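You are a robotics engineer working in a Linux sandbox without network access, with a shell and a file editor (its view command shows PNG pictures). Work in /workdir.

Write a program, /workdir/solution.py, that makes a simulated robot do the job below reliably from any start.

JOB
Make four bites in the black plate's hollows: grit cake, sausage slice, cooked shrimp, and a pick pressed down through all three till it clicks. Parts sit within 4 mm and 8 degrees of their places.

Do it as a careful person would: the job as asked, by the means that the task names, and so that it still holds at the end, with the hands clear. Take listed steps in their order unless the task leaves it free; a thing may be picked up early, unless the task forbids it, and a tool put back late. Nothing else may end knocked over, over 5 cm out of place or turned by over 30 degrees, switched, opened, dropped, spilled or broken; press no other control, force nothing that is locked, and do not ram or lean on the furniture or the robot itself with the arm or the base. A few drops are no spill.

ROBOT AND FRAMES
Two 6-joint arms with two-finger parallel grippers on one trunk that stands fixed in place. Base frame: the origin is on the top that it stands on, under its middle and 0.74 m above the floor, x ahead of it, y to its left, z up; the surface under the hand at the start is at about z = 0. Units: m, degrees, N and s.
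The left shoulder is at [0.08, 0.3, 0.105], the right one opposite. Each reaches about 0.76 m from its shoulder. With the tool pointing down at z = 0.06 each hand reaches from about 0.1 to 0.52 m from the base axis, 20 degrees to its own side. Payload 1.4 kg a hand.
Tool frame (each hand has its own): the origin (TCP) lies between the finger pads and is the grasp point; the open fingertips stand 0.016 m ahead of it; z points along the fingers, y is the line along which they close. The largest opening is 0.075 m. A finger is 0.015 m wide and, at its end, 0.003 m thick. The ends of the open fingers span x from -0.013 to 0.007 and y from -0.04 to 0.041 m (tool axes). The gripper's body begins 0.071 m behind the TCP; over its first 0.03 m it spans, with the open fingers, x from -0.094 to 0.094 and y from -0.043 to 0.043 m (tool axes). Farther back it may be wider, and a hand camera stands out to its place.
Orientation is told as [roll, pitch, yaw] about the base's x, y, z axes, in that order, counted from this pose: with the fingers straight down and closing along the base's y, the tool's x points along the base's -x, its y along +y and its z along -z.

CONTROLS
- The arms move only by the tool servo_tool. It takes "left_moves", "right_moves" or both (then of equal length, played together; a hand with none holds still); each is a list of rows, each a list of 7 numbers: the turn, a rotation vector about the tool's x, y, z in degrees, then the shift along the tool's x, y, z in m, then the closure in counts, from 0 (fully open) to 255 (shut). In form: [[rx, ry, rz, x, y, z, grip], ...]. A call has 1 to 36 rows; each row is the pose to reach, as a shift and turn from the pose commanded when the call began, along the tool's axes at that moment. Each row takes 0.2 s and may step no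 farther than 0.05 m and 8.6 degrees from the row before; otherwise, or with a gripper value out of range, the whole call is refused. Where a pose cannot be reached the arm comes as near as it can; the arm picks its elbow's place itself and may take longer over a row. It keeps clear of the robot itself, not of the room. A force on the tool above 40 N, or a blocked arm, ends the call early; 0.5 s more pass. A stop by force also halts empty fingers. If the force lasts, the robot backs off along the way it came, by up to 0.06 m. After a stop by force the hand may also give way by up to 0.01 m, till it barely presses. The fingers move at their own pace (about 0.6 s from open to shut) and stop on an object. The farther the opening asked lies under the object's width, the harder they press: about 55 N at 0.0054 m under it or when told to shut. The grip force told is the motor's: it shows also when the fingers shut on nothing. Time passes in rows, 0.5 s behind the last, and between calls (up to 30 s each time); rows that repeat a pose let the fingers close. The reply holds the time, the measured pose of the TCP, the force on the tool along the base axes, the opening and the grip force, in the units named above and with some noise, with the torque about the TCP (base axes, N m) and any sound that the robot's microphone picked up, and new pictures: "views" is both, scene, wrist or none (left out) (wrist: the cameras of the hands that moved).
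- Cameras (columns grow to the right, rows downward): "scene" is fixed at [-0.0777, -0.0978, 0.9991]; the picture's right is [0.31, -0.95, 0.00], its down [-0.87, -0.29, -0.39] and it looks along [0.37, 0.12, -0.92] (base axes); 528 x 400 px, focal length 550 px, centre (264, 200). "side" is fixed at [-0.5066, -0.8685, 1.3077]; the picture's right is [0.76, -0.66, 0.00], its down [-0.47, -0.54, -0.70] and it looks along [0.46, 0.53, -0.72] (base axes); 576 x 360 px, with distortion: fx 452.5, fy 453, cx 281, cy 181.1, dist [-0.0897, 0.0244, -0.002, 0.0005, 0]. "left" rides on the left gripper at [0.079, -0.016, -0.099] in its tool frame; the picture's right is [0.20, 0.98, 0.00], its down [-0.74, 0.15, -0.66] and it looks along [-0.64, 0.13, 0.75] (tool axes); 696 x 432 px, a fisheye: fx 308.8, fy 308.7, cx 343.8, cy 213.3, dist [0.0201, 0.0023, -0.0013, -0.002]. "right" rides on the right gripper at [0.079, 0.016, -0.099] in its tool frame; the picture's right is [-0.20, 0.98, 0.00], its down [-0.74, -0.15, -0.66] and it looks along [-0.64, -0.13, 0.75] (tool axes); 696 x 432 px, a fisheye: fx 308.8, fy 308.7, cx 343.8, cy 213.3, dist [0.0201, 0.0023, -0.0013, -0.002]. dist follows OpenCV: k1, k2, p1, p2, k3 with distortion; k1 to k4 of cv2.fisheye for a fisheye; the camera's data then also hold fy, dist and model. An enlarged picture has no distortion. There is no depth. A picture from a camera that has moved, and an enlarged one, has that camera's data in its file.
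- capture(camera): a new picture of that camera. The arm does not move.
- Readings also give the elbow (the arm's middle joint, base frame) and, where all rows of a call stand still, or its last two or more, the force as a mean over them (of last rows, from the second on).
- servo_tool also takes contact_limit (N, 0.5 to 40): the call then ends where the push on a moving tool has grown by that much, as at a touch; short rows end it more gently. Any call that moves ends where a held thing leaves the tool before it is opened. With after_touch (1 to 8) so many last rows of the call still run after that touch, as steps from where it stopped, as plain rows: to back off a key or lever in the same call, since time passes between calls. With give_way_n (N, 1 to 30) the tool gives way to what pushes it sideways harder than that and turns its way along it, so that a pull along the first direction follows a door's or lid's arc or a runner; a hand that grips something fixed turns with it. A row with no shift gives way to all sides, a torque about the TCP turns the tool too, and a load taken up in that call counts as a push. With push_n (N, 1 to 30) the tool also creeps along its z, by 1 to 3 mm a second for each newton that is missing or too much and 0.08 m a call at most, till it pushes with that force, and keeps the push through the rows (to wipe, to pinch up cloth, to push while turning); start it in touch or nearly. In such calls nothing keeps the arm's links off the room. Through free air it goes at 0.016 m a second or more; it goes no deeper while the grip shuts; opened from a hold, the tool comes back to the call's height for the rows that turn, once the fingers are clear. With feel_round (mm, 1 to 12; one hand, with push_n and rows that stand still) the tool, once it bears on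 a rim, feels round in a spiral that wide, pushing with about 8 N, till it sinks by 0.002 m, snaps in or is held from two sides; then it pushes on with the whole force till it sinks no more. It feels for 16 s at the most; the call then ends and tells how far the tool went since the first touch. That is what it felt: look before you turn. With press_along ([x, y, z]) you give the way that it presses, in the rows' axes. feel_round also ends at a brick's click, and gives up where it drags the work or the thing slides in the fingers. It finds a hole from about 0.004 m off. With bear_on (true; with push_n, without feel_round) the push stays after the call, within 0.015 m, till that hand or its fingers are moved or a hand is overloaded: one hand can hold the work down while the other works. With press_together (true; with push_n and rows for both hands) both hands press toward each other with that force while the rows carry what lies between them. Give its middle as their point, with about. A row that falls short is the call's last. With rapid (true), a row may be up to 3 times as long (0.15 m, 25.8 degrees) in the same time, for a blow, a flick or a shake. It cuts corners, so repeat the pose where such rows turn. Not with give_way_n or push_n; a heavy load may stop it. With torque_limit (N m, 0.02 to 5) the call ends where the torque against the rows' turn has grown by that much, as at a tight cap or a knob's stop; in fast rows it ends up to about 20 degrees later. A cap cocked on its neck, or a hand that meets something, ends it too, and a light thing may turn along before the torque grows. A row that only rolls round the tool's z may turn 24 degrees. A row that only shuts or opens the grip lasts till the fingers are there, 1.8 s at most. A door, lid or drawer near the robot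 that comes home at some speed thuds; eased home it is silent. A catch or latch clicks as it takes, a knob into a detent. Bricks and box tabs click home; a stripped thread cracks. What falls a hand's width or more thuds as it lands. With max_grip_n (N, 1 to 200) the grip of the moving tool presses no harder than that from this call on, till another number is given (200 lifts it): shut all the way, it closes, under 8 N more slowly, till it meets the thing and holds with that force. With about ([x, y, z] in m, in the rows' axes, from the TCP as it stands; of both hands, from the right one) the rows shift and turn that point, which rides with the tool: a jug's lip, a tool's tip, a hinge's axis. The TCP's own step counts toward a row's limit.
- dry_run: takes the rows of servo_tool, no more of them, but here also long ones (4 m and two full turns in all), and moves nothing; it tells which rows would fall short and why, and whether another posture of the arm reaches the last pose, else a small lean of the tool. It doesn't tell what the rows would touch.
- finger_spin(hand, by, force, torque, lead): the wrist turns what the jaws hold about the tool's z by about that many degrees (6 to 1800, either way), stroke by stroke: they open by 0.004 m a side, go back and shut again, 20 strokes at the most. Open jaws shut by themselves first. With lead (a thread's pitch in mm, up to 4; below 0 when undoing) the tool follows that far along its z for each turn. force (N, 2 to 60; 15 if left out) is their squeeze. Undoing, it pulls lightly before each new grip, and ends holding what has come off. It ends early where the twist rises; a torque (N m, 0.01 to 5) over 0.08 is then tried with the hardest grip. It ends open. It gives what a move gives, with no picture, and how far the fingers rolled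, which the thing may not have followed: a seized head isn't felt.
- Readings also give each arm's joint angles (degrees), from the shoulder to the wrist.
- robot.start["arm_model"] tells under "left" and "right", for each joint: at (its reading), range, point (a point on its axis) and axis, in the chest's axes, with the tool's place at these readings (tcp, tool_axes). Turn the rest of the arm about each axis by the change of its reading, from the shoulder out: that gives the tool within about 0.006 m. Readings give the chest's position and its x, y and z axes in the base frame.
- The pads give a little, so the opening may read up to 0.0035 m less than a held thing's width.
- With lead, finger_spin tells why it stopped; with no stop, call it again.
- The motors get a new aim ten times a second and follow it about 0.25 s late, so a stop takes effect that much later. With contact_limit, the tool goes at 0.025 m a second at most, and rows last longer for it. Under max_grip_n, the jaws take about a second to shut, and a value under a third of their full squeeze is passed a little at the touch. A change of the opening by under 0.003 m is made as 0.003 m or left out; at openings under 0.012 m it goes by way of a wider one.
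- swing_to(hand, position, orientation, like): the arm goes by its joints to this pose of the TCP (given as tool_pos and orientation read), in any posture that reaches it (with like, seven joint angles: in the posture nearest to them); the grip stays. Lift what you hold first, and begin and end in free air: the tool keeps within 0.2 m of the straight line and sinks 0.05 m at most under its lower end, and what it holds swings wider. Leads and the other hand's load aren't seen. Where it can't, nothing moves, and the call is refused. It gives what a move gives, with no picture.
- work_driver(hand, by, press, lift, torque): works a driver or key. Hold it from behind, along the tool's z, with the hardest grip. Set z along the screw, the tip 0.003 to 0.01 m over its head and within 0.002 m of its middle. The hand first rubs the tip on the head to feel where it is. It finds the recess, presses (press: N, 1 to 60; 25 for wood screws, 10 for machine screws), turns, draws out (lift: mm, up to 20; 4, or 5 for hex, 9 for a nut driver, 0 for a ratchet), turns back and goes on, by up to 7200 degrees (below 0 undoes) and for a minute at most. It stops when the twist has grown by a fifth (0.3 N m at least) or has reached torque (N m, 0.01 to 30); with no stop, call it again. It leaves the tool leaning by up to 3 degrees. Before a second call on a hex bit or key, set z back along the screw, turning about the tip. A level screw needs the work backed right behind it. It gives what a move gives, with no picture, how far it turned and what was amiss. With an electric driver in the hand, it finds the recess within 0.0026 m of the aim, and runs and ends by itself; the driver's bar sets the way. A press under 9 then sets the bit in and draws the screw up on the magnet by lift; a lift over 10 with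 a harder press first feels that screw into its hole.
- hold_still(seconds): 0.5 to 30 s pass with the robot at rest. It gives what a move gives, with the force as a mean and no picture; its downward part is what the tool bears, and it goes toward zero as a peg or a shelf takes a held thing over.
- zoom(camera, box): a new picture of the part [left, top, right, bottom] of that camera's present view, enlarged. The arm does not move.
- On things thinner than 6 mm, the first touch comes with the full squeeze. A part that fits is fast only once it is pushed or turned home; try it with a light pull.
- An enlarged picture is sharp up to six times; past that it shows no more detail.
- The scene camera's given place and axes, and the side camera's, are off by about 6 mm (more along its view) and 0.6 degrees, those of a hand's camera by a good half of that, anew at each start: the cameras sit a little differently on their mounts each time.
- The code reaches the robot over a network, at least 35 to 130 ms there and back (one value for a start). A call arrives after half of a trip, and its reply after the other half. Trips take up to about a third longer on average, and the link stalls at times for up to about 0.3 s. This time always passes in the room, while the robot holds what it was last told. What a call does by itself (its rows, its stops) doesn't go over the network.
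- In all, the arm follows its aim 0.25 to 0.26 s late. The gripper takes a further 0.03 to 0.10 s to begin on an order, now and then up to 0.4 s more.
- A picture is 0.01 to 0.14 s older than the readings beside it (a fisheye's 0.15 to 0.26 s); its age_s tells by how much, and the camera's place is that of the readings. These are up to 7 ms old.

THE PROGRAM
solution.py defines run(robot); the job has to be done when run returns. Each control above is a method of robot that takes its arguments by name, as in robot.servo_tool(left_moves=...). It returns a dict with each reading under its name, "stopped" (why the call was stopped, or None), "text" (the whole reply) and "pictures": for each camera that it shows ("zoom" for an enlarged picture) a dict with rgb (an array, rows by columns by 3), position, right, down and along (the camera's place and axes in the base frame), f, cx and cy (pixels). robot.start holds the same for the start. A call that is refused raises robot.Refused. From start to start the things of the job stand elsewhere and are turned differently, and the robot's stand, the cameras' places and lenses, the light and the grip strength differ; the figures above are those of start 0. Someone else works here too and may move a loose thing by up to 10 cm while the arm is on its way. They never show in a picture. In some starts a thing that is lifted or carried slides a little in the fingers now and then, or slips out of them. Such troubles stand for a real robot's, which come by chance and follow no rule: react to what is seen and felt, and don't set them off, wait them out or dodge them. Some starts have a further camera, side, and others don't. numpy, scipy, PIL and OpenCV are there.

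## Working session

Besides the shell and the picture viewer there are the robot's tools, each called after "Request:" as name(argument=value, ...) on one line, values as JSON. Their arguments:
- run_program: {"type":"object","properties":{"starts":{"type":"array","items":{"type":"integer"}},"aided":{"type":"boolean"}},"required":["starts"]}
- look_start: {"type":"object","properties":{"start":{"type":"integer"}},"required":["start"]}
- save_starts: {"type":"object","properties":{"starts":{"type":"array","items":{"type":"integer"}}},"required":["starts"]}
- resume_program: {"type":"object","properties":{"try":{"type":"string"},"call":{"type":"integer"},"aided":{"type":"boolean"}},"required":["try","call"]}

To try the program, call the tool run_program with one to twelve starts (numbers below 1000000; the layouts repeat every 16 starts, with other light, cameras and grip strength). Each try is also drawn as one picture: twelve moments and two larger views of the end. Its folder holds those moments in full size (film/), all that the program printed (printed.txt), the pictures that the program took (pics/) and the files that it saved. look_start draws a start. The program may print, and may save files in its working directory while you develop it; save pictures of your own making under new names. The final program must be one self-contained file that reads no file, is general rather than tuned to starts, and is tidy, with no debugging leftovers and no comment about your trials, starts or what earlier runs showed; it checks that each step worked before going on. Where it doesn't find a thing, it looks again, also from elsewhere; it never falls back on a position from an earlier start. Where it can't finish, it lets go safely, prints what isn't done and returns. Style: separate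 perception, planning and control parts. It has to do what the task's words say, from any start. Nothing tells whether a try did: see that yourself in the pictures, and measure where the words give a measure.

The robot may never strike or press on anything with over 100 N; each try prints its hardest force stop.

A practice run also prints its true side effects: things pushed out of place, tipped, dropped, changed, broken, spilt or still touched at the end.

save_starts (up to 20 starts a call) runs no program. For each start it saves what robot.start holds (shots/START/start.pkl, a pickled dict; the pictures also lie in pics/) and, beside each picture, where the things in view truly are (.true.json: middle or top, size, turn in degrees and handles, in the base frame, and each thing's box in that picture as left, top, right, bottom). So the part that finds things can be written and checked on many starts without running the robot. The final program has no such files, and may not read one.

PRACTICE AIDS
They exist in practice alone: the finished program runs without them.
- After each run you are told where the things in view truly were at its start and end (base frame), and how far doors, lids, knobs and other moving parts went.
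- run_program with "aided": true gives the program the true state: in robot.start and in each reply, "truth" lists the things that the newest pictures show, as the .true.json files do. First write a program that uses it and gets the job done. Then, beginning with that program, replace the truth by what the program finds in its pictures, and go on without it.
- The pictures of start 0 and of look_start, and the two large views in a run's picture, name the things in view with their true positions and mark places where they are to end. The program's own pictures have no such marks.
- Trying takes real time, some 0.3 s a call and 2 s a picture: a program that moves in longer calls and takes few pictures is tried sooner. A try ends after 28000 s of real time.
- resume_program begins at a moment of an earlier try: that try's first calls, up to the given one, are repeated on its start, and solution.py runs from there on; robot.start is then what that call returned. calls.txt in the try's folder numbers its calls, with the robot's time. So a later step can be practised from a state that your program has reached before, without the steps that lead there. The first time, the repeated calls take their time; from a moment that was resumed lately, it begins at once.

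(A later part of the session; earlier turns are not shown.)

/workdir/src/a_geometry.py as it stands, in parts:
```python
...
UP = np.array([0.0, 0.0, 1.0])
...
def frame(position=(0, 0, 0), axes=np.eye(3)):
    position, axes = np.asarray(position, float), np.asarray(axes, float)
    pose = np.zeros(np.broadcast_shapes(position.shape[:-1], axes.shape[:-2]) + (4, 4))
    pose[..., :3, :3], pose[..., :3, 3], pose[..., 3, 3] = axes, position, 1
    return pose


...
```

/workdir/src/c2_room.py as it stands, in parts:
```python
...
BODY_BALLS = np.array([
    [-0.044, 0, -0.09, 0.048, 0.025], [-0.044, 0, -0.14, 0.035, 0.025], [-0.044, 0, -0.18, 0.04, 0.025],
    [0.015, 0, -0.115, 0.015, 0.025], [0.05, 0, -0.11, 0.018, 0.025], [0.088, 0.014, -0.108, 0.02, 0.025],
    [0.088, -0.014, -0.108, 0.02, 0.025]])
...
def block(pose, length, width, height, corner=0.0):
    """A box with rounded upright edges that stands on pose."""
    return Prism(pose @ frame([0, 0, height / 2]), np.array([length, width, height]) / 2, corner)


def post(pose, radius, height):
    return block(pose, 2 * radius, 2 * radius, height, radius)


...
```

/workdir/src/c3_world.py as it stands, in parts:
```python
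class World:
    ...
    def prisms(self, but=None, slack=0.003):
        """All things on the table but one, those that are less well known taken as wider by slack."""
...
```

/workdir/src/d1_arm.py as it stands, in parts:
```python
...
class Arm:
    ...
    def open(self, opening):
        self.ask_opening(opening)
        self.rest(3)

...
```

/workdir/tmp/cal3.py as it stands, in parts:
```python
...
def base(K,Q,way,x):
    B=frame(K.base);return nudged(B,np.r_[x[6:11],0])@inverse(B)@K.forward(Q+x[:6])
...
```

```bash
cd /workdir; cat src/c1_kinematics.py src/c2_room.py src/c3_world.py
```

```text
# ======================================================================================== planning

HAND_WEIGHT = np.array([-0.03, 0, -0.1])  # where it acts, in tool axes
SAG = np.array([0, 1.6, -0.7, 6.5, 9.8, 0]) * DEG  # of each joint, for a metre of that weight's lever


class Kinematics:
    """One arm. Its angles are azimuth, shoulder, elbow, wrist pitch, wrist yaw and roll.

    forward and inverse go by the maker's model, as the readings do; tool and solve add the arm's own errors.
    """

    def __init__(self, model, chest):
        moving = np.ptp(model["range"], axis=1) > 0
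        points = np.array(model["point"])[moving] + chest
        axes = np.array(model["axis"])[moving]
        tool = frame(np.add(model["tcp"], chest), turn(turn_vector(np.transpose(model["tool_axes"]))))
        wrist = points[5] + axes[5] * ((points[4] - points[5]) @ axes[5])
        self.base = points[0] * [1, 1, 0]
        self.shoulder = np.linalg.norm((points[1] - self.base)[:2]), points[1, 2]
        self.links = np.linalg.norm(np.diff([*points[1:4], wrist], axis=0), axis=1)
        self.hand = tool[:3, :3].T @ (origin(tool) - wrist)
        self.offsets, self.stand = np.zeros(6), np.eye(4)
        angles = self.inverse(tool)
        signs = np.sign(np.sum(self.jacobian(angles)[3:].T * axes, axis=1))
        travel = (np.array(model["range"]).T - model["at"])[:, moving] * DEG
        self.low, self.high = np.sort(angles + signs * travel, axis=0)

    @staticmethod
    def bearings(azimuth):
        cos, sin = np.cos(azimuth), np.sin(azimuth)
        return np.stack([cos, sin, 0 * cos], -1), np.stack([-sin, cos, 0 * cos], -1)

    def chain(self, angles):
        """The tool's pose, the joints (shoulder, elbow, forearm's end, wrist) and the wrist's outward side."""
        out, across = self.bearings(angles[..., 0])
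        joints = [self.base + self.shoulder[0] * out + self.shoulder[1] * UP]
        for index, length in enumerate(self.links):
            pitch = angles[..., 1:index + 2].sum(-1, keepdims=True)
            along = np.sin(pitch) * out + np.cos(pitch) * UP
            joints.append(joints[-1] + length * along)
        normal = np.cos(pitch) * out - np.sin(pitch) * UP
        yaw, roll = angles[..., 4:5], angles[..., 5:6]
        z = np.cos(yaw) * along + np.sin(yaw) * across
        x = np.cos(roll) * normal - np.sin(roll) * np.cross(z, normal)
        axes = np.stack([x, np.cross(z, x), z], -1)
        return frame(joints[-1] + axes @ self.hand, axes), joints, -normal

    def forward(self, angles):
        return self.chain(angles)[0]

    def inverse(self, tool):
        """The angles for tool poses; NaN where the arm is too short."""
        x, y, z = (tool[..., :3, index] for index in range(3))
        wrist = origin(tool) - tool[..., :3, :3] @ self.hand - self.base
        azimuth = np.arctan2(wrist[..., 1], wrist[..., 0])
        out, across = self.bearings(azimuth)
        pitch = np.arctan2(np.sum(z * out, -1), z[..., 2]) % (2 * np.pi)
        upper, fore, last = self.links
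        reach = np.sum(wrist * out, -1) - last * np.sin(pitch) - self.shoulder[0]
        rise = wrist[..., 2] - last * np.cos(pitch) - self.shoulder[1]
        cosine = (reach ** 2 + rise ** 2 - upper ** 2 - fore ** 2) / (2 * upper * fore)
        elbow = np.arccos(np.where(abs(cosine) < 1, cosine, np.nan))
        shoulder = np.arctan2(reach, rise) - np.arctan2(fore * np.sin(elbow), upper + fore * cosine)
        normal = np.cos(pitch)[..., None] * out - np.sin(pitch)[..., None] * UP
        return np.stack([azimuth, shoulder, elbow, pitch - shoulder - elbow, np.arcsin(np.sum(z * across, -1)),
                         np.arctan2(np.sum(normal * y, -1), np.sum(normal * x, -1))], -1)

    def jacobian(self, angles):
        return difference(self.forward(angles + 1e-5 * np.eye(6)), self.forward(angles)).T / 1e-5

    def set_errors(self, offsets, foot_step):
        self.offsets, self.stand = offsets, nudged(frame(self.base), foot_step) @ frame(-self.base)

    def sag(self, angles):
        tool, joints, outward = self.chain(angles)
        weight, across = origin(tool @ frame(HAND_WEIGHT)), self.bearings(angles[..., 0])[1]
        levers = [np.sum(np.cross(joint - weight, UP) * axis, -1) for joint, axis in zip(joints, [across] * 3 + [outward])]
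        return SAG * np.stack([0 * levers[0], *levers, 0 * levers[0]], -1)

    def true(self, read):
        return read + self.offsets + self.sag(read)

    def tool(self, read):
        """Where the tool truly is at these readings."""
        return self.stand @ self.forward(self.true(read))

    def solve(self, tool):
        """The readings at which the tool is truly at this pose."""
        read = self.inverse(inverse(self.stand) @ tool) - self.offsets
        return read - self.sag(read)

    def margin(self, angles):
        """How far the nearest joint is from its end; negative out of reach."""
        return np.nan_to_num(np.minimum(angles - self.low, self.high - angles).min(-1), nan=-1.0)


Prism = namedtuple("Prism", "pose half corner")

# Balls that stand in for the hand: x, y, z in tool axes, radius, wanted clearance. A finger's y counts from its pad.
FINGER_BALLS = np.array([
    [0.004, 0.002, 0.014, 0.002, 0.002], [-0.005, 0.002, 0.014, 0.002, 0.002], [0.003, 0.004, 0.003, 0.004, 0.008],
    [-0.016, 0.004, 0.002, 0.004, 0.008], [0.0, 0.006, -0.018, 0.007, 0.015], [-0.03, 0.006, -0.02, 0.007, 0.015],
    [-0.005, 0.012, -0.04, 0.012, 0.02], [-0.028, 0.011, -0.04, 0.011, 0.02], [-0.05, 0.01, -0.04, 0.011, 0.02],
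    [-0.01, 0.026, -0.065, 0.018, 0.025], [-0.044, 0.026, -0.065, 0.018, 0.025], [-0.078, 0.026, -0.065, 0.018, 0.025],
    [-0.078, 0.004, -0.064, 0.016, 0.025]])
BODY_BALLS = np.array([
    [-0.044, 0, -0.09, 0.048, 0.025], [-0.044, 0, -0.14, 0.035, 0.025], [-0.044, 0, -0.18, 0.04, 0.025],
    [0.015, 0, -0.115, 0.015, 0.025], [0.05, 0, -0.11, 0.018, 0.025], [0.088, 0.014, -0.108, 0.02, 0.025],
    [0.088, -0.014, -0.108, 0.02, 0.025]])
CLUTTER_HEIGHT = 0.12
LEAST_ROOM = 0.2
JOINT_MARGIN = 3 * DEG


def block(pose, length, width, height, corner=0.0):
    """A box with rounded upright edges that stands on pose."""
    return Prism(pose @ frame([0, 0, height / 2]), np.array([length, width, height]) / 2, corner)


def post(pose, radius, height):
    return block(pose, 2 * radius, 2 * radius, height, radius)


def upright_distance(flat, upright):
    return np.hypot(np.maximum(flat, 0), np.maximum(upright, 0)) + np.minimum(np.maximum(flat, upright), 0)


def robot_prisms(bases, own=None):
    """The mast, both arms' feet and the other arm as it is parked."""
    prisms = [post(frame(), 0.055, 0.05), post(frame(), 0.04, 0.11), post(frame(axes=turn([0, -15 * DEG, 0])), 0.03, 0.8)]
    for base in bases:
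        prisms += [block(frame(base), 0.072, 0.2, 0.006), post(frame(base), 0.04, 0.06),
                   post(frame(base + 0.05 * UP), 0.055, 0.1)]
        if base is not own:
            prisms.append(post(frame(base + 0.15 * UP), 0.11, 0.3))
    return prisms


def prism_distance(prisms, points):
    """From points to the nearest prism."""
    nearest = np.inf
    for pose, half, corner in prisms:
        beyond = abs(apply(inverse(pose), points)) - half
        flat = upright_distance(beyond[..., 0] + corner, beyond[..., 1] + corner) - corner
        nearest = np.minimum(nearest, upright_distance(flat, beyond[..., 2]))
    return nearest


class Space:
    """What one arm must keep clear of. clutter is a top view of the distance to things that are no part of the job."""

    def __init__(self, kinematics, prisms, clutter=None):
        self.kinematics, self.prisms, self.clutter = kinematics, prisms, clutter

    def balls(self, angles, opening, load):
        """Centres for each posture, radii and wanted clearances; then shoulder and elbow."""
        tool, joints, outward = self.kinematics.chain(self.kinematics.true(angles))
        finger = FINGER_BALLS + [0, opening / 2, 0, 0, 0]
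        hand = np.vstack([finger, finger * [1, -1, 1, 1, 1], BODY_BALLS, *load])
        _, elbow, fore, wrist = joints
        arm = np.stack([wrist + 0.062 * outward, fore, *np.linspace(fore, elbow, 5)[1:]], -2)
        sizes = np.vstack([hand[:, 3:], np.tile([0.043, 0.025], (arm.shape[-2], 1))])
        centres = apply(self.kinematics.stand, np.concatenate([apply(tool, hand[:, :3]), arm], -2))
        return centres, sizes[:, 0], sizes[:, 1], apply(self.kinematics.stand, joints[:2])

    def rate(self, angles, opening, load=()):
        """For each posture the room at its tightest spot (1 is ample) and a cost for being near things."""
        room, cost = np.full(len(angles), -1.0), np.full(len(angles), np.inf)
        within = self.kinematics.margin(angles) > JOINT_MARGIN
        if within.any():
            centres, radii, wanted, (shoulder, elbow) = self.balls(angles[within], opening, load)
            distance = np.minimum(prism_distance(self.prisms, centres), centres[..., 2])
            upper, from_shoulder = (elbow - shoulder)[:, None], centres[:, :-4] - shoulder[:, None]
            share = np.clip(np.sum(from_shoulder * upper, -1) / np.sum(upper ** 2, -1), 0, 1)
            to_upper_arm = np.linalg.norm(from_shoulder - share[..., None] * upper, axis=-1) - 0.04
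            distance[:, :-4] = np.minimum(distance[:, :-4], to_upper_arm)
            room[within] = ((distance - radii) / wanted).min(-1)
            cost[within] = 4 * np.clip(1 - room[within], 0, None) ** 2
            if self.clutter is not None:
                aside = sample(self.clutter, TopView.cells(centres), 1.0)
                free = upright_distance(aside, centres[..., 2] - CLUTTER_HEIGHT) - radii
                cost[within] += np.clip((0.02 - free.min(-1)) / 0.05, 0, 2)
        return room, cost


def parked(kinematics, azimuth=100 * DEG):
    """The arm folded up high and turned to its own side."""
    return np.array([azimuth * np.sign(kinematics.base[1]), -20 * DEG, 90 * DEG, 70 * DEG, 0, 0])


def raised(kinematics, angles, height):
    """A posture with the tool higher up, leaning outward as far as the joints ask."""
    tool = kinematics.tool(angles)
    _, across = kinematics.bearings(angles[0])
    steps = np.array([np.r_[height * UP, -lean * DEG * across] for lean in range(0, 60, 5)])
    postures = kinematics.solve(nudged(tool, steps))
    return postures[kinematics.margin(postures) > 2 * JOINT_MARGIN][:1]


def plan_route(space, start, goal, opening, load=()):
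    """Postures that lead from start to goal by straight lines in the joints, or None."""
    kinematics = space.kinematics
    ends = np.array([start, goal])
    postures = [ends] + [raised(kinematics, end, height) for end in ends for height in (0.035, 0.07, 0.13)]
    postures += [[[azimuth, -15 * DEG, elbow * DEG, 70 * DEG, 0, roll]] for elbow in (85, 105)
                 for azimuth, roll in (*ends[:, [0, 5]], ends[:, [0, 5]].mean(0))]
    postures = np.vstack(postures)
    least = min(LEAST_ROOM, space.rate(ends, opening, load)[0].clip(-0.9).min() - 0.05)
    costs = np.zeros((len(postures),) * 2)
    for first, second in itertools.combinations(range(len(postures)), 2):
        span = np.linalg.norm((postures[second] - postures[first]) * [1, 1, 1, 0.6, 0.5, 0.4])
        line = np.linspace(postures[first], postures[second], 4 + int(span / 0.06))[1:-1]
        room, cost = space.rate(line, opening, load)
        if room.min() > least:
            costs[first, second] = 0.1 + span + cost.max() + cost.mean()
        if second == 1 and room.min() > 1 and cost.max() == 0:
            return ends
    _, before = dijkstra(costs, directed=False, indices=1, return_predecessors=True)
    if before[0] < 0:
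        return None
    route = [0]
    while route[-1] != 1:
        route.append(before[route[-1]])
    return postures[route]


class World:
    """What is known of the table. The parts of a bite have their poses in their hollow's frame."""

    def __init__(self, arms):
        self.bases = [kinematics.base for kinematics in arms]
        self.plate, self.card, self.clutter = None, None, None
        self.loose, self.stands = [], []
        self.bites = [[] for _ in HOLLOWS]

    def site(self, hollow):
        return self.plate @ frame(HOLLOWS[hollow])

    def stack(self, hollow):
        return [Part(part.kind, self.site(hollow) @ part.pose) for part in self.bites[hollow]]

    def placed(self):
        return [part for hollow in range(len(HOLLOWS)) for part in self.stack(hollow)]

    def lacking(self, kind):
        return [hollow for hollow, bite in enumerate(self.bites) if len(bite) <= KINDS.index(kind)]

    def goal(self, kind, hollow):
        """A sausage slice and a pick go over the holes beneath them, the others in the hollow's middle."""
        holes = [origin(part.pose) for part in self.bites[hollow][:2] if kind in (SAUSAGE, PICK)] or [UP]
        return self.site(hollow) @ level([*np.mean(holes, axis=0)[:2], kind.seat], SHRIMP_TURN)

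    def carry_over(self, correction):
        self.plate, self.card = correction @ self.plate, correction @ self.card
        self.stands = [stand._replace(pose=correction @ stand.pose) for stand in self.stands]
        for part in self.loose:
            part.pose = correction @ part.pose

    def prisms(self, but=None, slack=0.003):
        """All things on the table but one, those that are less well known taken as wider by slack."""
        card = self.card @ frame(axes=turn([0, CARD_LEAN, 0])) @ frame([0.1, 0, 0])
        prisms = [block(card, 0.2 + 2 * slack, CARD_WIDTH + 2 * slack, CARD_LENGTH),
                  block(self.card @ frame([WALL_BEHIND_CARD + 0.5, 0, 0]), 1, 3, 1),
                  block(self.plate, *PLATE_SIZE, PLATE_CORNER), *self.stands]
        prisms += [post(part.pose, part.kind.radius + slack, part.kind.height) for part in self.loose if part is not but]
        return prisms + [post(part.pose, part.kind.radius, part.kind.height) for part in self.placed()]

    def space(self, kinematics, but=None, slack=0.003):
        return Space(kinematics, self.prisms(but, slack) + robot_prisms(self.bases, kinematics.base), self.clutter)

    def map_clutter(self, tops):
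        """Clutter is what hides the table in all of these top views and belongs to nothing known."""
        known = prism_distance(self.prisms() + robot_prisms(self.bases), tops[0].points) < 0.045
        clear = np.uint8(known | np.any([top.bare() for top in tops], axis=0) | ~np.any([top.seen for top in tops], axis=0))
        outside, inside = (cv2.distanceTransform(mask, cv2.DIST_L2, 5) for mask in (clear, 1 - clear))
        self.clutter = np.minimum(outside - inside, 1000) * TopView.STEP

    def free_spots(self, top):
        """Places between the arms where a part can be set down."""
        free = cv2.distanceTransform(np.uint8(top.bare()), cv2.DIST_L2, 5) * top.STEP
        free = np.minimum(free, prism_distance(self.prisms() + robot_prisms(self.bases), top.points))
        between = (abs(top.points[..., 1]) < 0.3) & (abs(top.points[..., 0] - 0.25) < 0.2)
        return [origin(pose) for pose, _ in top.peaks([free * between], 0.04, 0.07)]
```

```bash
cd /workdir; cat src/c4_moves.py src/d1_arm.py; cat dev/build.sh dev/log.py
```

```text
LEANS = np.array([-30, -20, -10, 0, 7, 15, 22, 30, 38, 46]) * DEG
SPINS = np.arange(0, 360, 10) * DEG
PAD_POINT = np.array([-0.001, 0, 0.012])  # in tool axes; it meets the part's axis
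SHRIMP_MIDDLE = np.array([0.0008, 0.0019, 0])
SHRIMP_PINCH = 65 * DEG  # the line along which it is closed on best
PLAY_TO_TAKE, PLAY_TO_LEAVE = 0.018, 0.012  # of the open fingers
NO_WAY = 100.0

# An arm takes a part with the tool at grip, in the part's frame; it goes to a hollow, or first to a spot on the table.
Move = namedtuple("Move", "cost arm part grip hollow spot")


def grips(kind):
    """The tool's poses on a part, for each lean and spin."""
    axes = turn(np.outer(SPINS, UP)) @ turn(np.outer(-LEANS, [0, 1, 0]))[:, None] @ FINGERS_DOWN
    lowest = (axes @ (FINGER * [1, 0, 1] - PAD_POINT).T)[..., 2, :].min(-1)
    return frame(np.multiply.outer(kind.clearance - lowest, UP) - axes @ PAD_POINT + SHRIMP_MIDDLE * (kind is SHRIMP), axes)


def grip_costs(kind):
    costs = ((LEANS[:, None] - kind.lean) / (30 * DEG)) ** 2 + 0 * SPINS
    if kind is SHRIMP:
        askew = abs(wrap(2 * (SPINS + 90 * DEG - SHRIMP_PINCH))) / 2
        costs += np.where(askew < 26 * DEG, (askew / (25 * DEG)) ** 2, np.inf)
    return costs


def hover(tool, kind):
    """Above this pose of the tool, and so far on that the camera sees past a held part."""
    ahead = unit(np.cross(tool[..., :3, 1], UP))
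    lean = np.sum(ahead * tool[..., :3, 2], -1, keepdims=True)
    return shifted(tool, kind.lift * UP + np.clip(0.012 - 0.06 * lean, 0, None) * ahead)


def posture_costs(space, tools, kind, play):
    """What it costs to have the hand at these poses and above them: nearness to things and to the arm's limits."""
    total = 0
    for poses in (tools, hover(tools, kind)):
        angles = space.kinematics.solve(poses).reshape(-1, 6)
        room, cost = space.rate(angles, kind.width + play)
        ease = np.minimum(space.kinematics.margin(angles), np.nan_to_num(angles[:, 2]) - 15 * DEG)
        cost += np.clip(1 - ease / (15 * DEG), 0, None) ** 2 + 0.5 * angles[:, 4] ** 2 + 0.02 * angles[:, 5] ** 2
        total = total + np.where((room > LEAST_ROOM) & (ease > 5 * DEG), cost, np.inf)
    return total.reshape(tools.shape[:-2])


def best_grip(kind, taking, leaving):
    """The cheapest grip that serves at both ends, and its cost. A round part may be left at any spin."""
    costs = grip_costs(kind) + taking + (leaving if kind is SHRIMP else leaving.min(1, keepdims=True))
    return min(costs.min(), NO_WAY), grips(kind)[np.unravel_index(costs.argmin(), costs.shape)]


def choose_move(world, arms, kind, hollows, busy=None):
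    """The next part for one of these hollows, chosen so that the other hollows can be served as well."""
    parts = [part for part in world.loose if part.kind is kind]
    lacking = world.lacking(kind)[:len(parts)]
    moves = {}
    for arm in arms:
        space = world.space(arm.kinematics)
        leaving = [posture_costs(space, world.goal(kind, hollow) @ grips(kind), kind, PLAY_TO_LEAVE) for hollow in lacking]
        for row, part in enumerate(parts):
            taking = posture_costs(world.space(arm.kinematics, part), part.pose @ grips(kind), kind, PLAY_TO_TAKE)
            for column, hollow in enumerate(lacking):
                cost, grip = best_grip(kind, taking, leaving[column])
                if (row, column) not in moves or cost < moves[row, column].cost:
                    moves[row, column] = Move(cost, arm, part, grip, hollow, None)
    costs = np.array([moves[pair].cost for pair in sorted(moves)]).reshape(len(parts), len(lacking))
    paired = [moves[pair] for pair in zip(*linear_sum_assignment(costs))]
    return min((move for move in paired if move.hollow in hollows), default=None,
               key=lambda move: move.cost + (move.arm is not busy))


def choose_relay(world, arms, move, spots):
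    """Where no grip takes a part to its hollow: the best move to a spot from which one does."""
    part, kind = move.part, move.part.kind
    spaces = [world.space(arm.kinematics, part) for arm in arms]

    def tables(pose, play):
        return [posture_costs(space, pose @ grips(kind), kind, play) for space in spaces]

    taking, leaving = tables(part.pose, PLAY_TO_TAKE), tables(world.goal(kind, move.hollow), PLAY_TO_LEAVE)
    best = move
    for spot in [origin(part.pose), *spots]:
        between = tables(level(spot), PLAY_TO_TAKE)
        for steps in range(0, len(SPINS), 2 if kind is SHRIMP else len(SPINS)):
            turned = np.roll(between, -steps, axis=2)
            onward = min(best_grip(kind, *ends)[0] for ends in zip(turned, leaving))
            for arm, *ends in zip(arms, taking, turned):
                cost, grip = best_grip(kind, *ends)
                if cost + onward < best.cost:
                    best = Move(cost + onward, arm, part, grip, None, level(spot, SPINS[steps]))
    return best


def choose_release(space, kind, goal, in_hand):
    """The goal, spun to suit the arm if the part is round; None if the arm cannot leave it there."""
    goals = goal @ level([0, 0, 0], SPINS[:1] if kind is SHRIMP else SPINS)
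    costs = posture_costs(space, goals @ inverse(in_hand), kind, PLAY_TO_LEAVE)
    return goals[costs.argmin()] if np.isfinite(costs.min()) else None


def load_balls(kind, in_hand):
    """Balls that stand in for a held part."""
    radius = min(kind.radius, kind.height / 2)
    heights = np.linspace(radius, kind.height - radius, int(np.ceil(kind.height / radius / 2)))
    centres = np.unique(np.vstack([ring(kind.radius - radius, height, 8) for height in heights]), axis=0)
    return [[*centre, radius, 0.012] for centre in apply(in_hand, centres)]


def calibration_postures(space, plate, count=7):
    """Postures, as unlike each other as may be, from which the hand's camera sees much of the plate."""
    kinematics, chance = space.kinematics, np.random.default_rng(0)
    along, distance, lean, side, spin = chance.uniform(
        [-0.12, 0.08, -10 * DEG, -20 * DEG, -90 * DEG], [0.12, 0.16, 30 * DEG, 20 * DEG, 90 * DEG], (400, 5)).T
    points = apply(plate, np.outer(along, [1, 0, 0]) + PLATE_SIZE[2] * UP)
    azimuth = np.arctan2(*(points - kinematics.base).T[1::-1])
    axes = Rotation.from_euler("ZYX", np.column_stack([azimuth, -lean, side])).as_matrix() @ turn(np.outer(spin, UP)) @ FINGERS_DOWN
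    postures = kinematics.solve(frame(points - distance[:, None] * axes[:, :, 2], axes))
    postures = postures[(space.rate(postures, FULL_OPENING)[0] > 1) & (postures[:, 2] > 25 * DEG)]
    if len(postures) < count:
        return postures
    scaled = postures / postures.std(0)
    chosen = [np.linalg.norm(scaled - scaled.mean(0), axis=1).argmin()]
    while len(chosen) < count:
        chosen.append(np.linalg.norm(scaled[:, None] - scaled[chosen], axis=2).min(1).argmax())
    return postures[sorted(chosen, key=lambda index: postures[index, 5])]


# ========================================================================================= control

BACKLASH = np.array([0.16, 0.04, 0.01, 0.03, 0.07, 0.04]) * DEG
FRICTION_LAG = np.array([0.24, 0.53, 0.55, 0.55, 0.48, 0.38]) * DEG + BACKLASH
STIFFNESS = np.array([80, 150, 70, 40, 20, 10])
RUN_UPS = np.array(list(itertools.product(*[[-1.9, -1.2, -0.7, 0.7, 1.2, 1.9]] * 5, [0.8]))) * DEG
ROW_SHIFT, ROW_TURN, MOST_ROWS = 0.04, 7 * DEG, 36


class Setback(Exception):
    """A step did not go as planned; a fresh look may mend it."""


class Arm:
    """Moves one arm by its joints, making up for their friction."""

    def __init__(self, robot, name):
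        self.robot, self.name = robot, name
        self.kinematics = Kinematics(robot.start["arm_model"][name], robot.start["chest position"])
        self.way = np.zeros(6)
        self.note(robot.start)
        self.mount = inverse(self.kinematics.forward(self.angles)) @ camera_pose(robot.start["pictures"][name])
        self.aim = None
        self.closure = 0
        self.lag = np.array([-FRICTION_LAG, FRICTION_LAG])
        self.snapped = False

    def note(self, reply):
        axes = Rotation.from_euler("xyz", reply[f"{self.name}_orientation"], degrees=True).as_matrix() @ FINGERS_DOWN
        self.angles = self.kinematics.inverse(frame(reply[f"{self.name}_tool_pos"], axes)) - BACKLASH * self.way
        self.opening = reply[f"{self.name}_opening"]
        self.squeeze = reply[f"{self.name}_grasp_force"]

    @property
    def tool(self):
        return self.kinematics.tool(self.angles)

    def take_aim(self):
        """Rows count from the commanded pose, which is unknown at the start and after a stop."""
        angles = np.clip(self.angles, self.kinematics.low + 2 * DEG, self.kinematics.high - 2 * DEG)
        pose = self.kinematics.forward(angles)
        orientation = Rotation.from_matrix(pose[:3, :3] @ FINGERS_DOWN).as_euler("xyz", degrees=True)
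        try:
            self.note(self.robot.swing_to(hand=self.name, position=origin(pose).tolist(), orientation=orientation.tolist()))
        except self.robot.Refused:
            self.note(self.robot.hold_still(seconds=0.5))
        self.aim = angles

    def send(self, aims, **options):
        """One row for each posture, and more where the step is too long for one."""
        aims = np.clip([self.aim, *aims], self.kinematics.low + 1.5 * DEG, self.kinematics.high - 1.5 * DEG)
        counts = 1 + (self.effort(aims) / 1.15).astype(int)
        aims = np.vstack([np.linspace(first, second, count + 1)[1:] for first, second, count in zip(aims, aims[1:], counts)])
        for first in range(0, len(aims), MOST_ROWS):
            batch = aims[first:first + MOST_ROWS]
            steps = inverse(self.kinematics.forward(self.aim)) @ self.kinematics.forward(batch)
            rows = [[*(turn_vector(step) / DEG).tolist(), *origin(step).tolist(), self.closure] for step in steps]
            try:
                reply = self.robot.servo_tool(**{f"{self.name}_moves": rows}, **options)
            except self.robot.Refused as refusal:
                self.aim = None
                raise Setback(f"the {self.name} arm's move was refused: {refusal}")
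            self.note(reply)
            self.aim = batch[-1]
            self.snapped |= any(sound in str(reply.get("heard")) for sound in ("snap", "click"))
            if reply["stopped"] or "out of reach" in reply["text"]:
                self.aim = None
                raise Setback(f"the {self.name} arm stopped: {reply['stopped'] or 'out of reach'}")

    def effort(self, path):
        """How many rows each step of a path is worth."""
        poses = self.kinematics.forward(path)
        steps = difference(poses[1:], poses[:-1])
        return np.max([np.linalg.norm(steps[:, :3], axis=1) / ROW_SHIFT, np.linalg.norm(steps[:, 3:], axis=1) / ROW_TURN,
                       abs(np.diff(path, axis=0)).max(1) / ROW_TURN], axis=0)

    def follow(self, path, still=0.12 * DEG):
        """Goes through postures; each joint that moves is led by its lag in that direction."""
        if self.aim is None:
            self.take_aim()
        aims, last = [self.aim], self.angles
        for angles in path:
            moving = (abs(angles - last) > still) | (np.sign(angles - last) == self.way)
            self.way, last = np.where(moving, np.sign(angles - last), self.way), np.where(moving, angles, last)
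            aims.append(np.where(moving, angles + np.where(self.way > 0, self.lag[1], self.lag[0]), aims[-1]))
        self.send(aims[1:] + aims[-1:])

    def travel(self, route):
        """Along straight lines in the joints, gathering and losing speed gently."""
        fine = np.vstack([np.linspace(first, second, 40) for first, second in zip([self.angles, *route[1:-1]], route[1:])])
        marks = np.r_[0, np.cumsum(self.effort(fine) + 1e-9)]
        count = int(marks[-1]) + 3
        speeds = np.minimum(np.minimum(np.arange(1, count + 1), np.arange(count, 0, -1)), 3)
        stops = np.cumsum(speeds) / speeds.sum() * marks[-1]
        self.follow(np.column_stack([np.interp(stops, marks, column) for column in fine.T]))

    def line(self, tool, step):
        """Postures on the straight way to a pose of the tool."""
        change = difference(tool, self.tool)
        count = 1 + int(max(np.linalg.norm(change[:3]) / step, np.linalg.norm(change[3:]) / (3 * DEG)))
        path = self.kinematics.solve(nudged(self.tool, np.outer(np.arange(1, count + 1) / count, change)))
        if self.kinematics.margin(path).min() < 0:
            raise Setback(f"the {self.name} arm cannot reach there")
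        return path

    def slide(self, tool, step=0.012):
        self.follow(self.line(tool, step))

    def settle(self, tool, point=(0, 0, 0), sideways=0.0007, upright=0.0015, tries=5):
        """Brings a point of the tool to its place from above with all joints sliding, which repeats well."""
        goal, spot = self.line(tool, 1.0)[-1], frame(point)
        motion = difference(self.kinematics.tool(goal + 1e-5 * np.eye(6)) @ spot, tool @ spot).T / 1e-5
        moves = RUN_UPS @ motion[:3].T
        run_up = RUN_UPS[np.argmin(np.linalg.norm(moves[:, :2], axis=1) + 0.3 * abs(moves[:, 2] - 0.007))]
        weights = 1 / np.array([0.0003] * 3 + [0.3 * DEG] * 3)
        gain = np.linalg.pinv(np.vstack([motion * weights[:, None], np.eye(6) / (0.15 * DEG)]))[:, :6] * weights
        sides = (run_up < 0).astype(int), np.arange(6)
        for _ in range(tries):
            lead_in = self.line(self.kinematics.tool(goal + run_up), 0.015)
            self.follow([*lead_in, *(goal + np.outer([1, 0.6, 0.3, 0.1, 0], run_up))])
            miss = difference(tool @ spot, self.tool @ spot)
            self.lag[sides] = np.clip(self.lag[sides] + 0.6 * gain @ miss, *np.sort(np.outer([0.2, 2], -np.sign(run_up) * FRICTION_LAG), axis=0))
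            if np.linalg.norm(miss[:2]) < sideways and abs(miss[2]) < upright:
                break
        return miss

    def ask_opening(self, opening):
        self.closure = int(np.clip((FULL_OPENING - opening) / FULL_OPENING * 255, 0, 255))

    def rest(self, rows, **options):
        if self.aim is None:
            self.take_aim()
        self.send(np.tile(self.aim, (rows, 1)), **options)

    def open(self, opening):
        self.ask_opening(opening)
        self.rest(3)

    def shut(self, force):
        self.closure = 255
        self.rest(6, max_grip_n=force)
        for _ in range(3):
            if self.squeeze > 0.5 * force:
                break
            self.rest(3)
#!/bin/bash
# usage: build.sh [tail files]
cd /workdir; cat src/a_geometry.py src/a2_things.py src/b1_view.py src/b0_shapes.py src/b[2-9]*.py src/c*.py src/d*.py "$@" > ${OUT:-solution.py}


# ---- dev
import pickle, time, os, traceback
np.set_printoptions(suppress=True, linewidth=200, precision=3)
LOG = []
class Spy:
    def __init__(s, robot):
        s.r = robot; s.start = robot.start; s.Refused = robot.Refused; s.clock = 0; s.truth = robot.start.get('truth'); s.n = 0; s.last = robot.start
    def __getattr__(s, name):
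        f = getattr(s.r, name)
        def call(**k):
            r = f(**k); s.n += 1; s.clock = r.get('clock', s.clock); s.last = r
            if r.get('truth'): s.truth = r['truth']
            x = [x for x in r['text'].split('\n') if not x.startswith(('left_', 'right_', 'chest', 'clock', 'taken')) and 'joints allow' not in x and 'times;' not in x]
            if (x or r['stopped']) and name != 'dry_run': print('  !!', s.n, s.clock, name, x, r['stopped'])
            return r
        return call
def save(): pickle.dump(LOG, open('log.pkl', 'wb'))
```

View /workdir/start0/pics/000_scene.png

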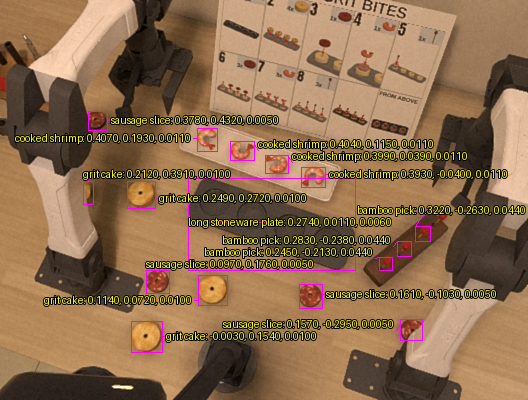

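```bash
cd /workdir; cat tmp/plan.py; echo ------; cat tmp/plan2.py; echo ------; cat tmp/plan3.py; echo -----; cat dev/lib.py; ls runs | tail -8; ls tmp | head -100
```

```text
import sys; sys.path.insert(0,"/workdir/dev")
from lib import *
cv2.setNumThreads(1)
for s in map(int,sys.argv[1:]):
    class R: start=shot(s)
    arms=[Arm(R,h) for h in('right','left')];W=World([a.kinematics for a in arms]);T=truth(s)+truth(s+16)+truth(s+32);t0=time.time()
    for a in arms: a.kinematics.set_errors(USUAL_ERRORS[:6],USUAL_ERRORS[6:12])
    pl=[t for t in T if 'plate' in t['name']][0];W.plate=plate_of(T)
    cs=[find_card(TopView(View(shot(k)['pictures']['scene']),0.0)) for k in(s,s+16,s+32)];W.card=max(cs,key=lambda c:c[1]*(origin(c[0])[0]>0.3))[0]
    for t in T:
        k=kind_of(t);p=level([*t['centre'][:2],t['foot_top_z'][0]],t['yaw']*DEG)
        if k and all(apart(p,q.pose)>0.02 for q in W.loose): W.loose.append(Part(k,p))
    P=[p for p in W.loose if p.kind is PICK]
    if len(P)==3:
        P.sort(key=lambda p:origin(p.pose)@[1,.3,0]);d=origin(P[2].pose)-origin(P[1].pose);W.loose.append(Part(PICK,shifted(P[2].pose,d)))
    W.stands=[post(shifted(p.pose,-0.005*UP),HOLDER_RADIUS,HOLDER_TOP) for p in W.loose if p.kind is PICK]
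    out=[];busy=None
    for kind,hs in STEPS:
        for _ in range(8):
            op=[h for h in hs if len(W.bites[h])==KINDS.index(kind)]
            if not op:break
            m=choose_move(W,arms,kind,op,busy)
            if m is None: out.append('none');break
            if m.cost>=NO_WAY:
                spots=[np.array([x,y,0]) for x in np.arange(.1,.41,.05) for y in np.arange(-.2,.21,.05)];sp=W.space(arms[0].kinematics)
                spots=[p for p in spots if prism_distance(sp.prisms,p+[[0,0,.006]]*np.ones((9,1))+np.vstack([ring(.035,0,8),[0,0,0]])).min()>0.0055]
                m=choose_relay(W,arms,m,spots[::max(1,len(spots)//8)])
                if m.cost>=NO_WAY: out.append('FAIL');break
                m.part.pose=m.spot;out.append('RELAY%.1f'%m.cost);continue
            K=m.arm.kinematics;W.loose.remove(m.part);sp=W.space(K);ih=inverse(m.grip);g=choose_release(sp,kind,W.goal(kind,m.hollow),ih)
            r=plan_route(sp,K.solve(shifted(m.part.pose@m.grip,kind.lift*UP)),K.solve(hover(g@m.grip,kind)),kind.width,load_balls(kind,ih))
            W.bites[m.hollow].append(Part(kind,inverse(W.site(m.hollow))@g));busy=m.arm
            out.append('%s%s%d:%.1f/%d%s'%(kind.name[:2],m.arm.name[0].upper(),m.hollow,m.cost,round(np.arccos(-m.grip[2,2])/DEG),'' if r is not None else ' NOROUTE'))
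    print(s,'%.0fs'%(time.time()-t0),[len(calibration_postures(W.space(a.kinematics,slack=.02),W.plate)) for a in arms],' '.join(out),flush=True)
------
import sys; sys.path.insert(0,"/workdir/dev")
from lib import *
def world(s):
    class R: start=shot(s)
    arms=[Arm(R,h) for h in('right','left')];W=World([a.kinematics for a in arms]);T=truth(s)+truth(s+16)+truth(s+32)
    for a in arms: a.kinematics.set_errors(USUAL_ERRORS[:6],USUAL_ERRORS[6:12])
    pl=[t for t in T if 'plate' in t['name']][0];W.plate=plate_of(T)
    pics=[shot(k)['pictures']['scene'] for k in(s,s+16,s+32)]+[pickle.load(open(f,'rb'))[1]['pic'] for f in glob.glob(f'runs/01[78]_start{s}/log.pkl')]
    cs=[]
    for p in pics:
        v=View(p);P=refine(v,PLATE_OUTLINE,find_plate(TopView(v,0.012))[0],spread(.01,.01,.01,3),(5,4,3,2)).pose;v.pose=W.plate@inverse(P)@v.pose
        cs.append(refine(v,CARD_SHAPE,find_card(TopView(v,0.0))[0],spread(.02,.0001,.01,3),(10,8,6,4,3)))
    W.card=max(cs,key=lambda c:c.support*(origin(c.pose)[0]>0.35)).pose;print([(origin(c.pose)[:2].round(3).tolist(),round(c.support,2)) for c in cs if c.support>0.6])
    for t in T:
        k=kind_of(t);p=level([*t['centre'][:2],t['foot_top_z'][0]],t['yaw']*DEG)
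        if k and all(apart(p,q.pose)>0.02 for q in W.loose): W.loose.append(Part(k,p))
    W.stands=[post(shifted(p.pose,-0.005*UP),HOLDER_RADIUS,HOLDER_TOP) for p in W.loose if p.kind is PICK]
    return arms,W
if __name__=='__main__':
  for s in range(16):
    arms,W=world(s);pickle.dump((W.plate,W.card),open(f'tmp/card{s}.pkl','wb'));print(s,'card',origin(W.card)[:2].round(2),round(heading(W.card)/DEG),[sum(p.kind is k for p in W.loose) for k in KINDS])
    for p in W.loose:
        c=[(posture_costs(W.space(a.kinematics,p),p.pose@grips(p.kind),p.kind,PLAY_TO_TAKE)+grip_costs(p.kind)) for a in arms];i=np.argmin([x.min() for x in c]);
        if c[i].min()>1.5:
            a=min(arms,key=lambda a:np.linalg.norm(origin(p.pose)-a.kinematics.base)) if np.isinf(c[i].min()) else arms[i];K=a.kinematics;sp=W.space(K,p);tl=(p.pose@grips(p.kind)).reshape(-1,4,4)
            Q=K.solve(tl);Q2=K.solve(hover(tl,p.kind));room=np.minimum(sp.rate(Q,p.kind.width+PLAY_TO_TAKE)[0],sp.rate(Q2,p.kind.width+PLAY_TO_TAKE)[0]);ease=np.minimum(K.margin(Q),K.margin(Q2))
            j=c[i].argmin() if np.isfinite(c[i].min()) else np.argmax(room+10*(ease>3*DEG))
            ce,ra,wa,_=sp.balls(Q[j][None],p.kind.width+PLAY_TO_TAKE,());d=(prism_distance(sp.prisms,ce)-ra)[0];b=np.argmin(d/wa)
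            print('  ',p.kind.name[:4],origin(p.pose)[:2],a.name,'r %.3f'%np.linalg.norm(origin(p.pose)-K.base),'cost %.1f'%c[i].min(),'lean',round(LEANS[j//36]/DEG),'room %.2f'%room[j],'ease %.0f'%(ease[j]/DEG),(Q[j]/DEG).round(),'ball',b,ce[0,b].round(3),'%.4f'%d[b])
------
import sys; sys.path.insert(0,"/workdir/tmp")
from plan2 import *
import lib
arms,W=world(15);a=arms[1];K=a.kinematics;p=min(W.loose,key=lambda p:np.linalg.norm(origin(p.pose)-K.base));sp=W.space(K,p)
lib.LEANS=LEANS=np.arange(-40,51,5)*DEG
tl=(p.pose@grips(p.kind)).reshape(-1,4,4);Q=K.solve(tl);Q2=K.solve(hover(tl,p.kind));op=p.kind.width+PLAY_TO_TAKE
r1,r2=sp.rate(Q,op)[0],sp.rate(Q2,op)[0];e1,e2=K.margin(Q)/DEG,K.margin(Q2)/DEG
for lo in range(-120,120,20):
    m=np.flatnonzero((Q[:,5]/DEG>=lo)&(Q[:,5]/DEG<lo+20)&(e1>3))
    if not len(m): continue
    j=m[np.argmax(np.minimum(r1,r2+0.3)[m])]
    ce,ra,wa,(sh,el)=sp.balls(Q[j][None],op,());d=(np.minimum(prism_distance(sp.prisms,ce),ce[...,2])-ra)[0];b=np.argmin(d/wa)
    print('lean',round(LEANS[j//36]/DEG),(Q[j]/DEG).round(),'room %.2f %.2f ease %.0f %.0f'%(r1[j],r2[j],e1[j],e2[j]),'ball',b,(ce[0,b]-K.base).round(3),'%.4f %.2f'%(d[b],d[b]/wa[b]))
print(K.shoulder,K.links,K.hand)
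-----
import sys,os; sys.path.insert(0,'/workdir/dev')
import u,pickle,json,glob,time
from u import wr,tile,shot,truth
for f in ['a_geometry','a2_things','b1_view','b0_shapes']+sorted(os.path.basename(f)[:-3] for p in('b[2-9]*','c*','d*') for f in glob.glob(f'/workdir/src/{p}.py')):
    exec(compile(open(f'/workdir/src/{f}.py').read(),f,'exec'))
def kind_of(t): return {'grit cake':CAKE,'sausage slice':SAUSAGE,'cooked shrimp':SHRIMP,'bamboo pick':PICK}.get(t['name'])
def plate_of(T):
    pl=[t for t in T if 'plate' in t['name']][0];return level([*pl['centre'][:2],0],(pl['yaw']%180-180)*DEG)
017_start0
017_start1
017_start7
018_start12
018_start15
018_start2
018_start4
019_start15
a.png
b.png
cal1.py
cal2.py
cal2_017_start0.pkl
cal2_017_start1.pkl
cal2_017_start7.pkl
cal2_018_start12.pkl
cal2_018_start15.pkl
cal2_018_start2.pkl
cal2_018_start4.pkl
cal3.py
cal4.py
cal5.py
cal_017_start0.pkl
cal_017_start0.png
cal_017_start1.pkl
cal_017_start1.png
cal_017_start7.pkl
cal_017_start7.png
cal_018_start12.pkl
cal_018_start12.png
cal_018_start15.pkl
cal_018_start15.png
cal_018_start2.pkl
cal_018_start2.png
cal_018_start4.pkl
cal_018_start4.png
calibs.pkl
card.py
card0.pkl
card1.pkl
card10.pkl
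card11.pkl
card12.pkl
card13.pkl
card14.pkl
card15.pkl
card2.pkl
card3.pkl
card4.pkl
card5.pkl
card6.pkl
card7.pkl
card8.pkl
card9.pkl
dry.py
fing.pkl
fing.py
fing2.py
fing3.py
fing4.py
fit1.pkl
fit1.py
fit2.py
grid.py
m0.png
m1.png
m2.png
m3.png
mont.py
o1.txt
o2.txt
ov.py
pk1.py
plan.py
plan2.py
plan3.py
run.py
sh1.py
sh2.py
shr.pkl
t.py
t2.py
views.pkl
views.py
```

```bash
cd /workdir; python - <<'E'
import re
p='src/c2_room.py';s=open(p).read()
s=s.replace("""    [0.015, 0, -0.115, 0.015, 0.025], [0.05, 0, -0.11, 0.018, 0.025], [0.088, 0.014, -0.108, 0.02, 0.025],
    [0.088, -0.014, -0.108, 0.02, 0.025]])
""","""    [0.015, 0, -0.115, 0.015, 0.025], [0.05, -0.005, -0.11, 0.016, 0.025], [0.088, -0.016, -0.108, 0.02, 0.025]])
""")
s=s.replace("# Balls that stand in for the hand: x","# Balls that stand in for the left hand: x")
s=s.replace("""        hand = np.vstack([finger, finger * [1, -1, 1, 1, 1], BODY_BALLS, *load])
""","""        body = BODY_BALLS * [1, np.sign(self.kinematics.base[1]), 1, 1, 1]
        hand = np.vstack([finger, finger * [1, -1, 1, 1, 1], body, *load])
""")
s=s.replace("""        prisms += [block(frame(base), 0.072, 0.2, 0.006), post(frame(base), 0.04, 0.06),
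                   post(frame(base + 0.05 * UP), 0.055, 0.1)]
        if base is not own:
            prisms.append(post(frame(base + 0.15 * UP), 0.11, 0.3))
""","""        prisms += [block(frame(base), 0.072, 0.2, 0.006), post(frame(base), 0.04, 0.11)]
        if base is not own:
            prisms += [post(frame(base + 0.05 * UP), 0.055, 0.1), post(frame(base + 0.15 * UP), 0.11, 0.3)]
""")
s=s.replace("axis=-1) - 0.04\n","axis=-1) - 0.036\n")
open(p,'w').write(s)
p='src/c4_moves.py';s=open(p).read()
s=s.replace("LEANS = np.array([-30, -20,","LEANS = np.array([-35, -28, -20,")
open(p,'w').write(s)
E
export OMP_NUM_THREADS=1; python tmp/plan3.py
```

```text
[([0.442, 0.098], np.float64(0.78)), ([0.438, 0.097], np.float64(0.84))]
lean 25 [-170.  -39.  139.   87.  -24. -110.] room -1.10 -0.97 ease 3 3 ball 23 [-0.034  0.019  0.097] -0.0190 -0.76
lean 35 [-144.  -60.  145.   89.  -36.  -83.] room -1.00 -0.69 ease 13 4 ball 22 [-0.024  0.029  0.078] -0.0203 -0.81
lean 30 [-160.  -62.  145.   83.  -28.  -65.] room -0.82 -0.43 ease 13 10 ball 22 [-0.028  0.034  0.081] -0.0143 -0.57
lean -10 [133. -27. 137.  76.   7. -41.] room -0.47 0.22 ease 15 15 ball 22 [-0.035  0.044  0.081] -0.0015 -0.06
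lean -35 [113.   1. 132.  78.  18. -26.] room 0.27 0.42 ease 24 10 ball 24 [-0.02   0.119  0.027] 0.0067 0.27
lean -40 [126.  12. 125.  81.  16. -18.] room -0.08 0.62 ease 21 6 ball 24 [-0.058  0.137  0.018] -0.0004 -0.02
lean -25 [-168.   -2.  127.   78.   -8.   18.] room 0.73 1.29 ease 5 9 ball 3 [-0.087 -0.017  0.01 ] 0.0065 0.81
lean -25 [-162.   -4.  129.   78.  -10.   22.] room 0.81 1.45 ease 11 12 ball 3 [-0.081 -0.016  0.01 ] 0.0065 0.81
lean -10 [-160.  -27.  137.   76.   -7.   41.] room -0.47 0.23 ease 13 15 ball 9 [-0.051 -0.025  0.081] -0.0008 -0.03
lean 25 [144. -56. 143.  81.  24.  65.] room -0.66 -0.60 ease 4 4 ball 9 [-0.039 -0.013  0.083] -0.0164 -0.66
lean 35 [118. -59. 145.  89.  36.  83.] room -1.00 -0.69 ease 13 4 ball 9 [-0.034 -0.017  0.078] -0.0197 -0.79
lean 25 [144. -39. 139.  87.  24. 110.] room -1.09 -0.97 ease 4 3 ball 10 [-0.039 -0.003  0.097] -0.0187 -0.75
(np.float64(0.020000999975001255), np.float64(0.1052)) [0.264 0.252 0.074] [ 0.044 -0.     0.166]
```

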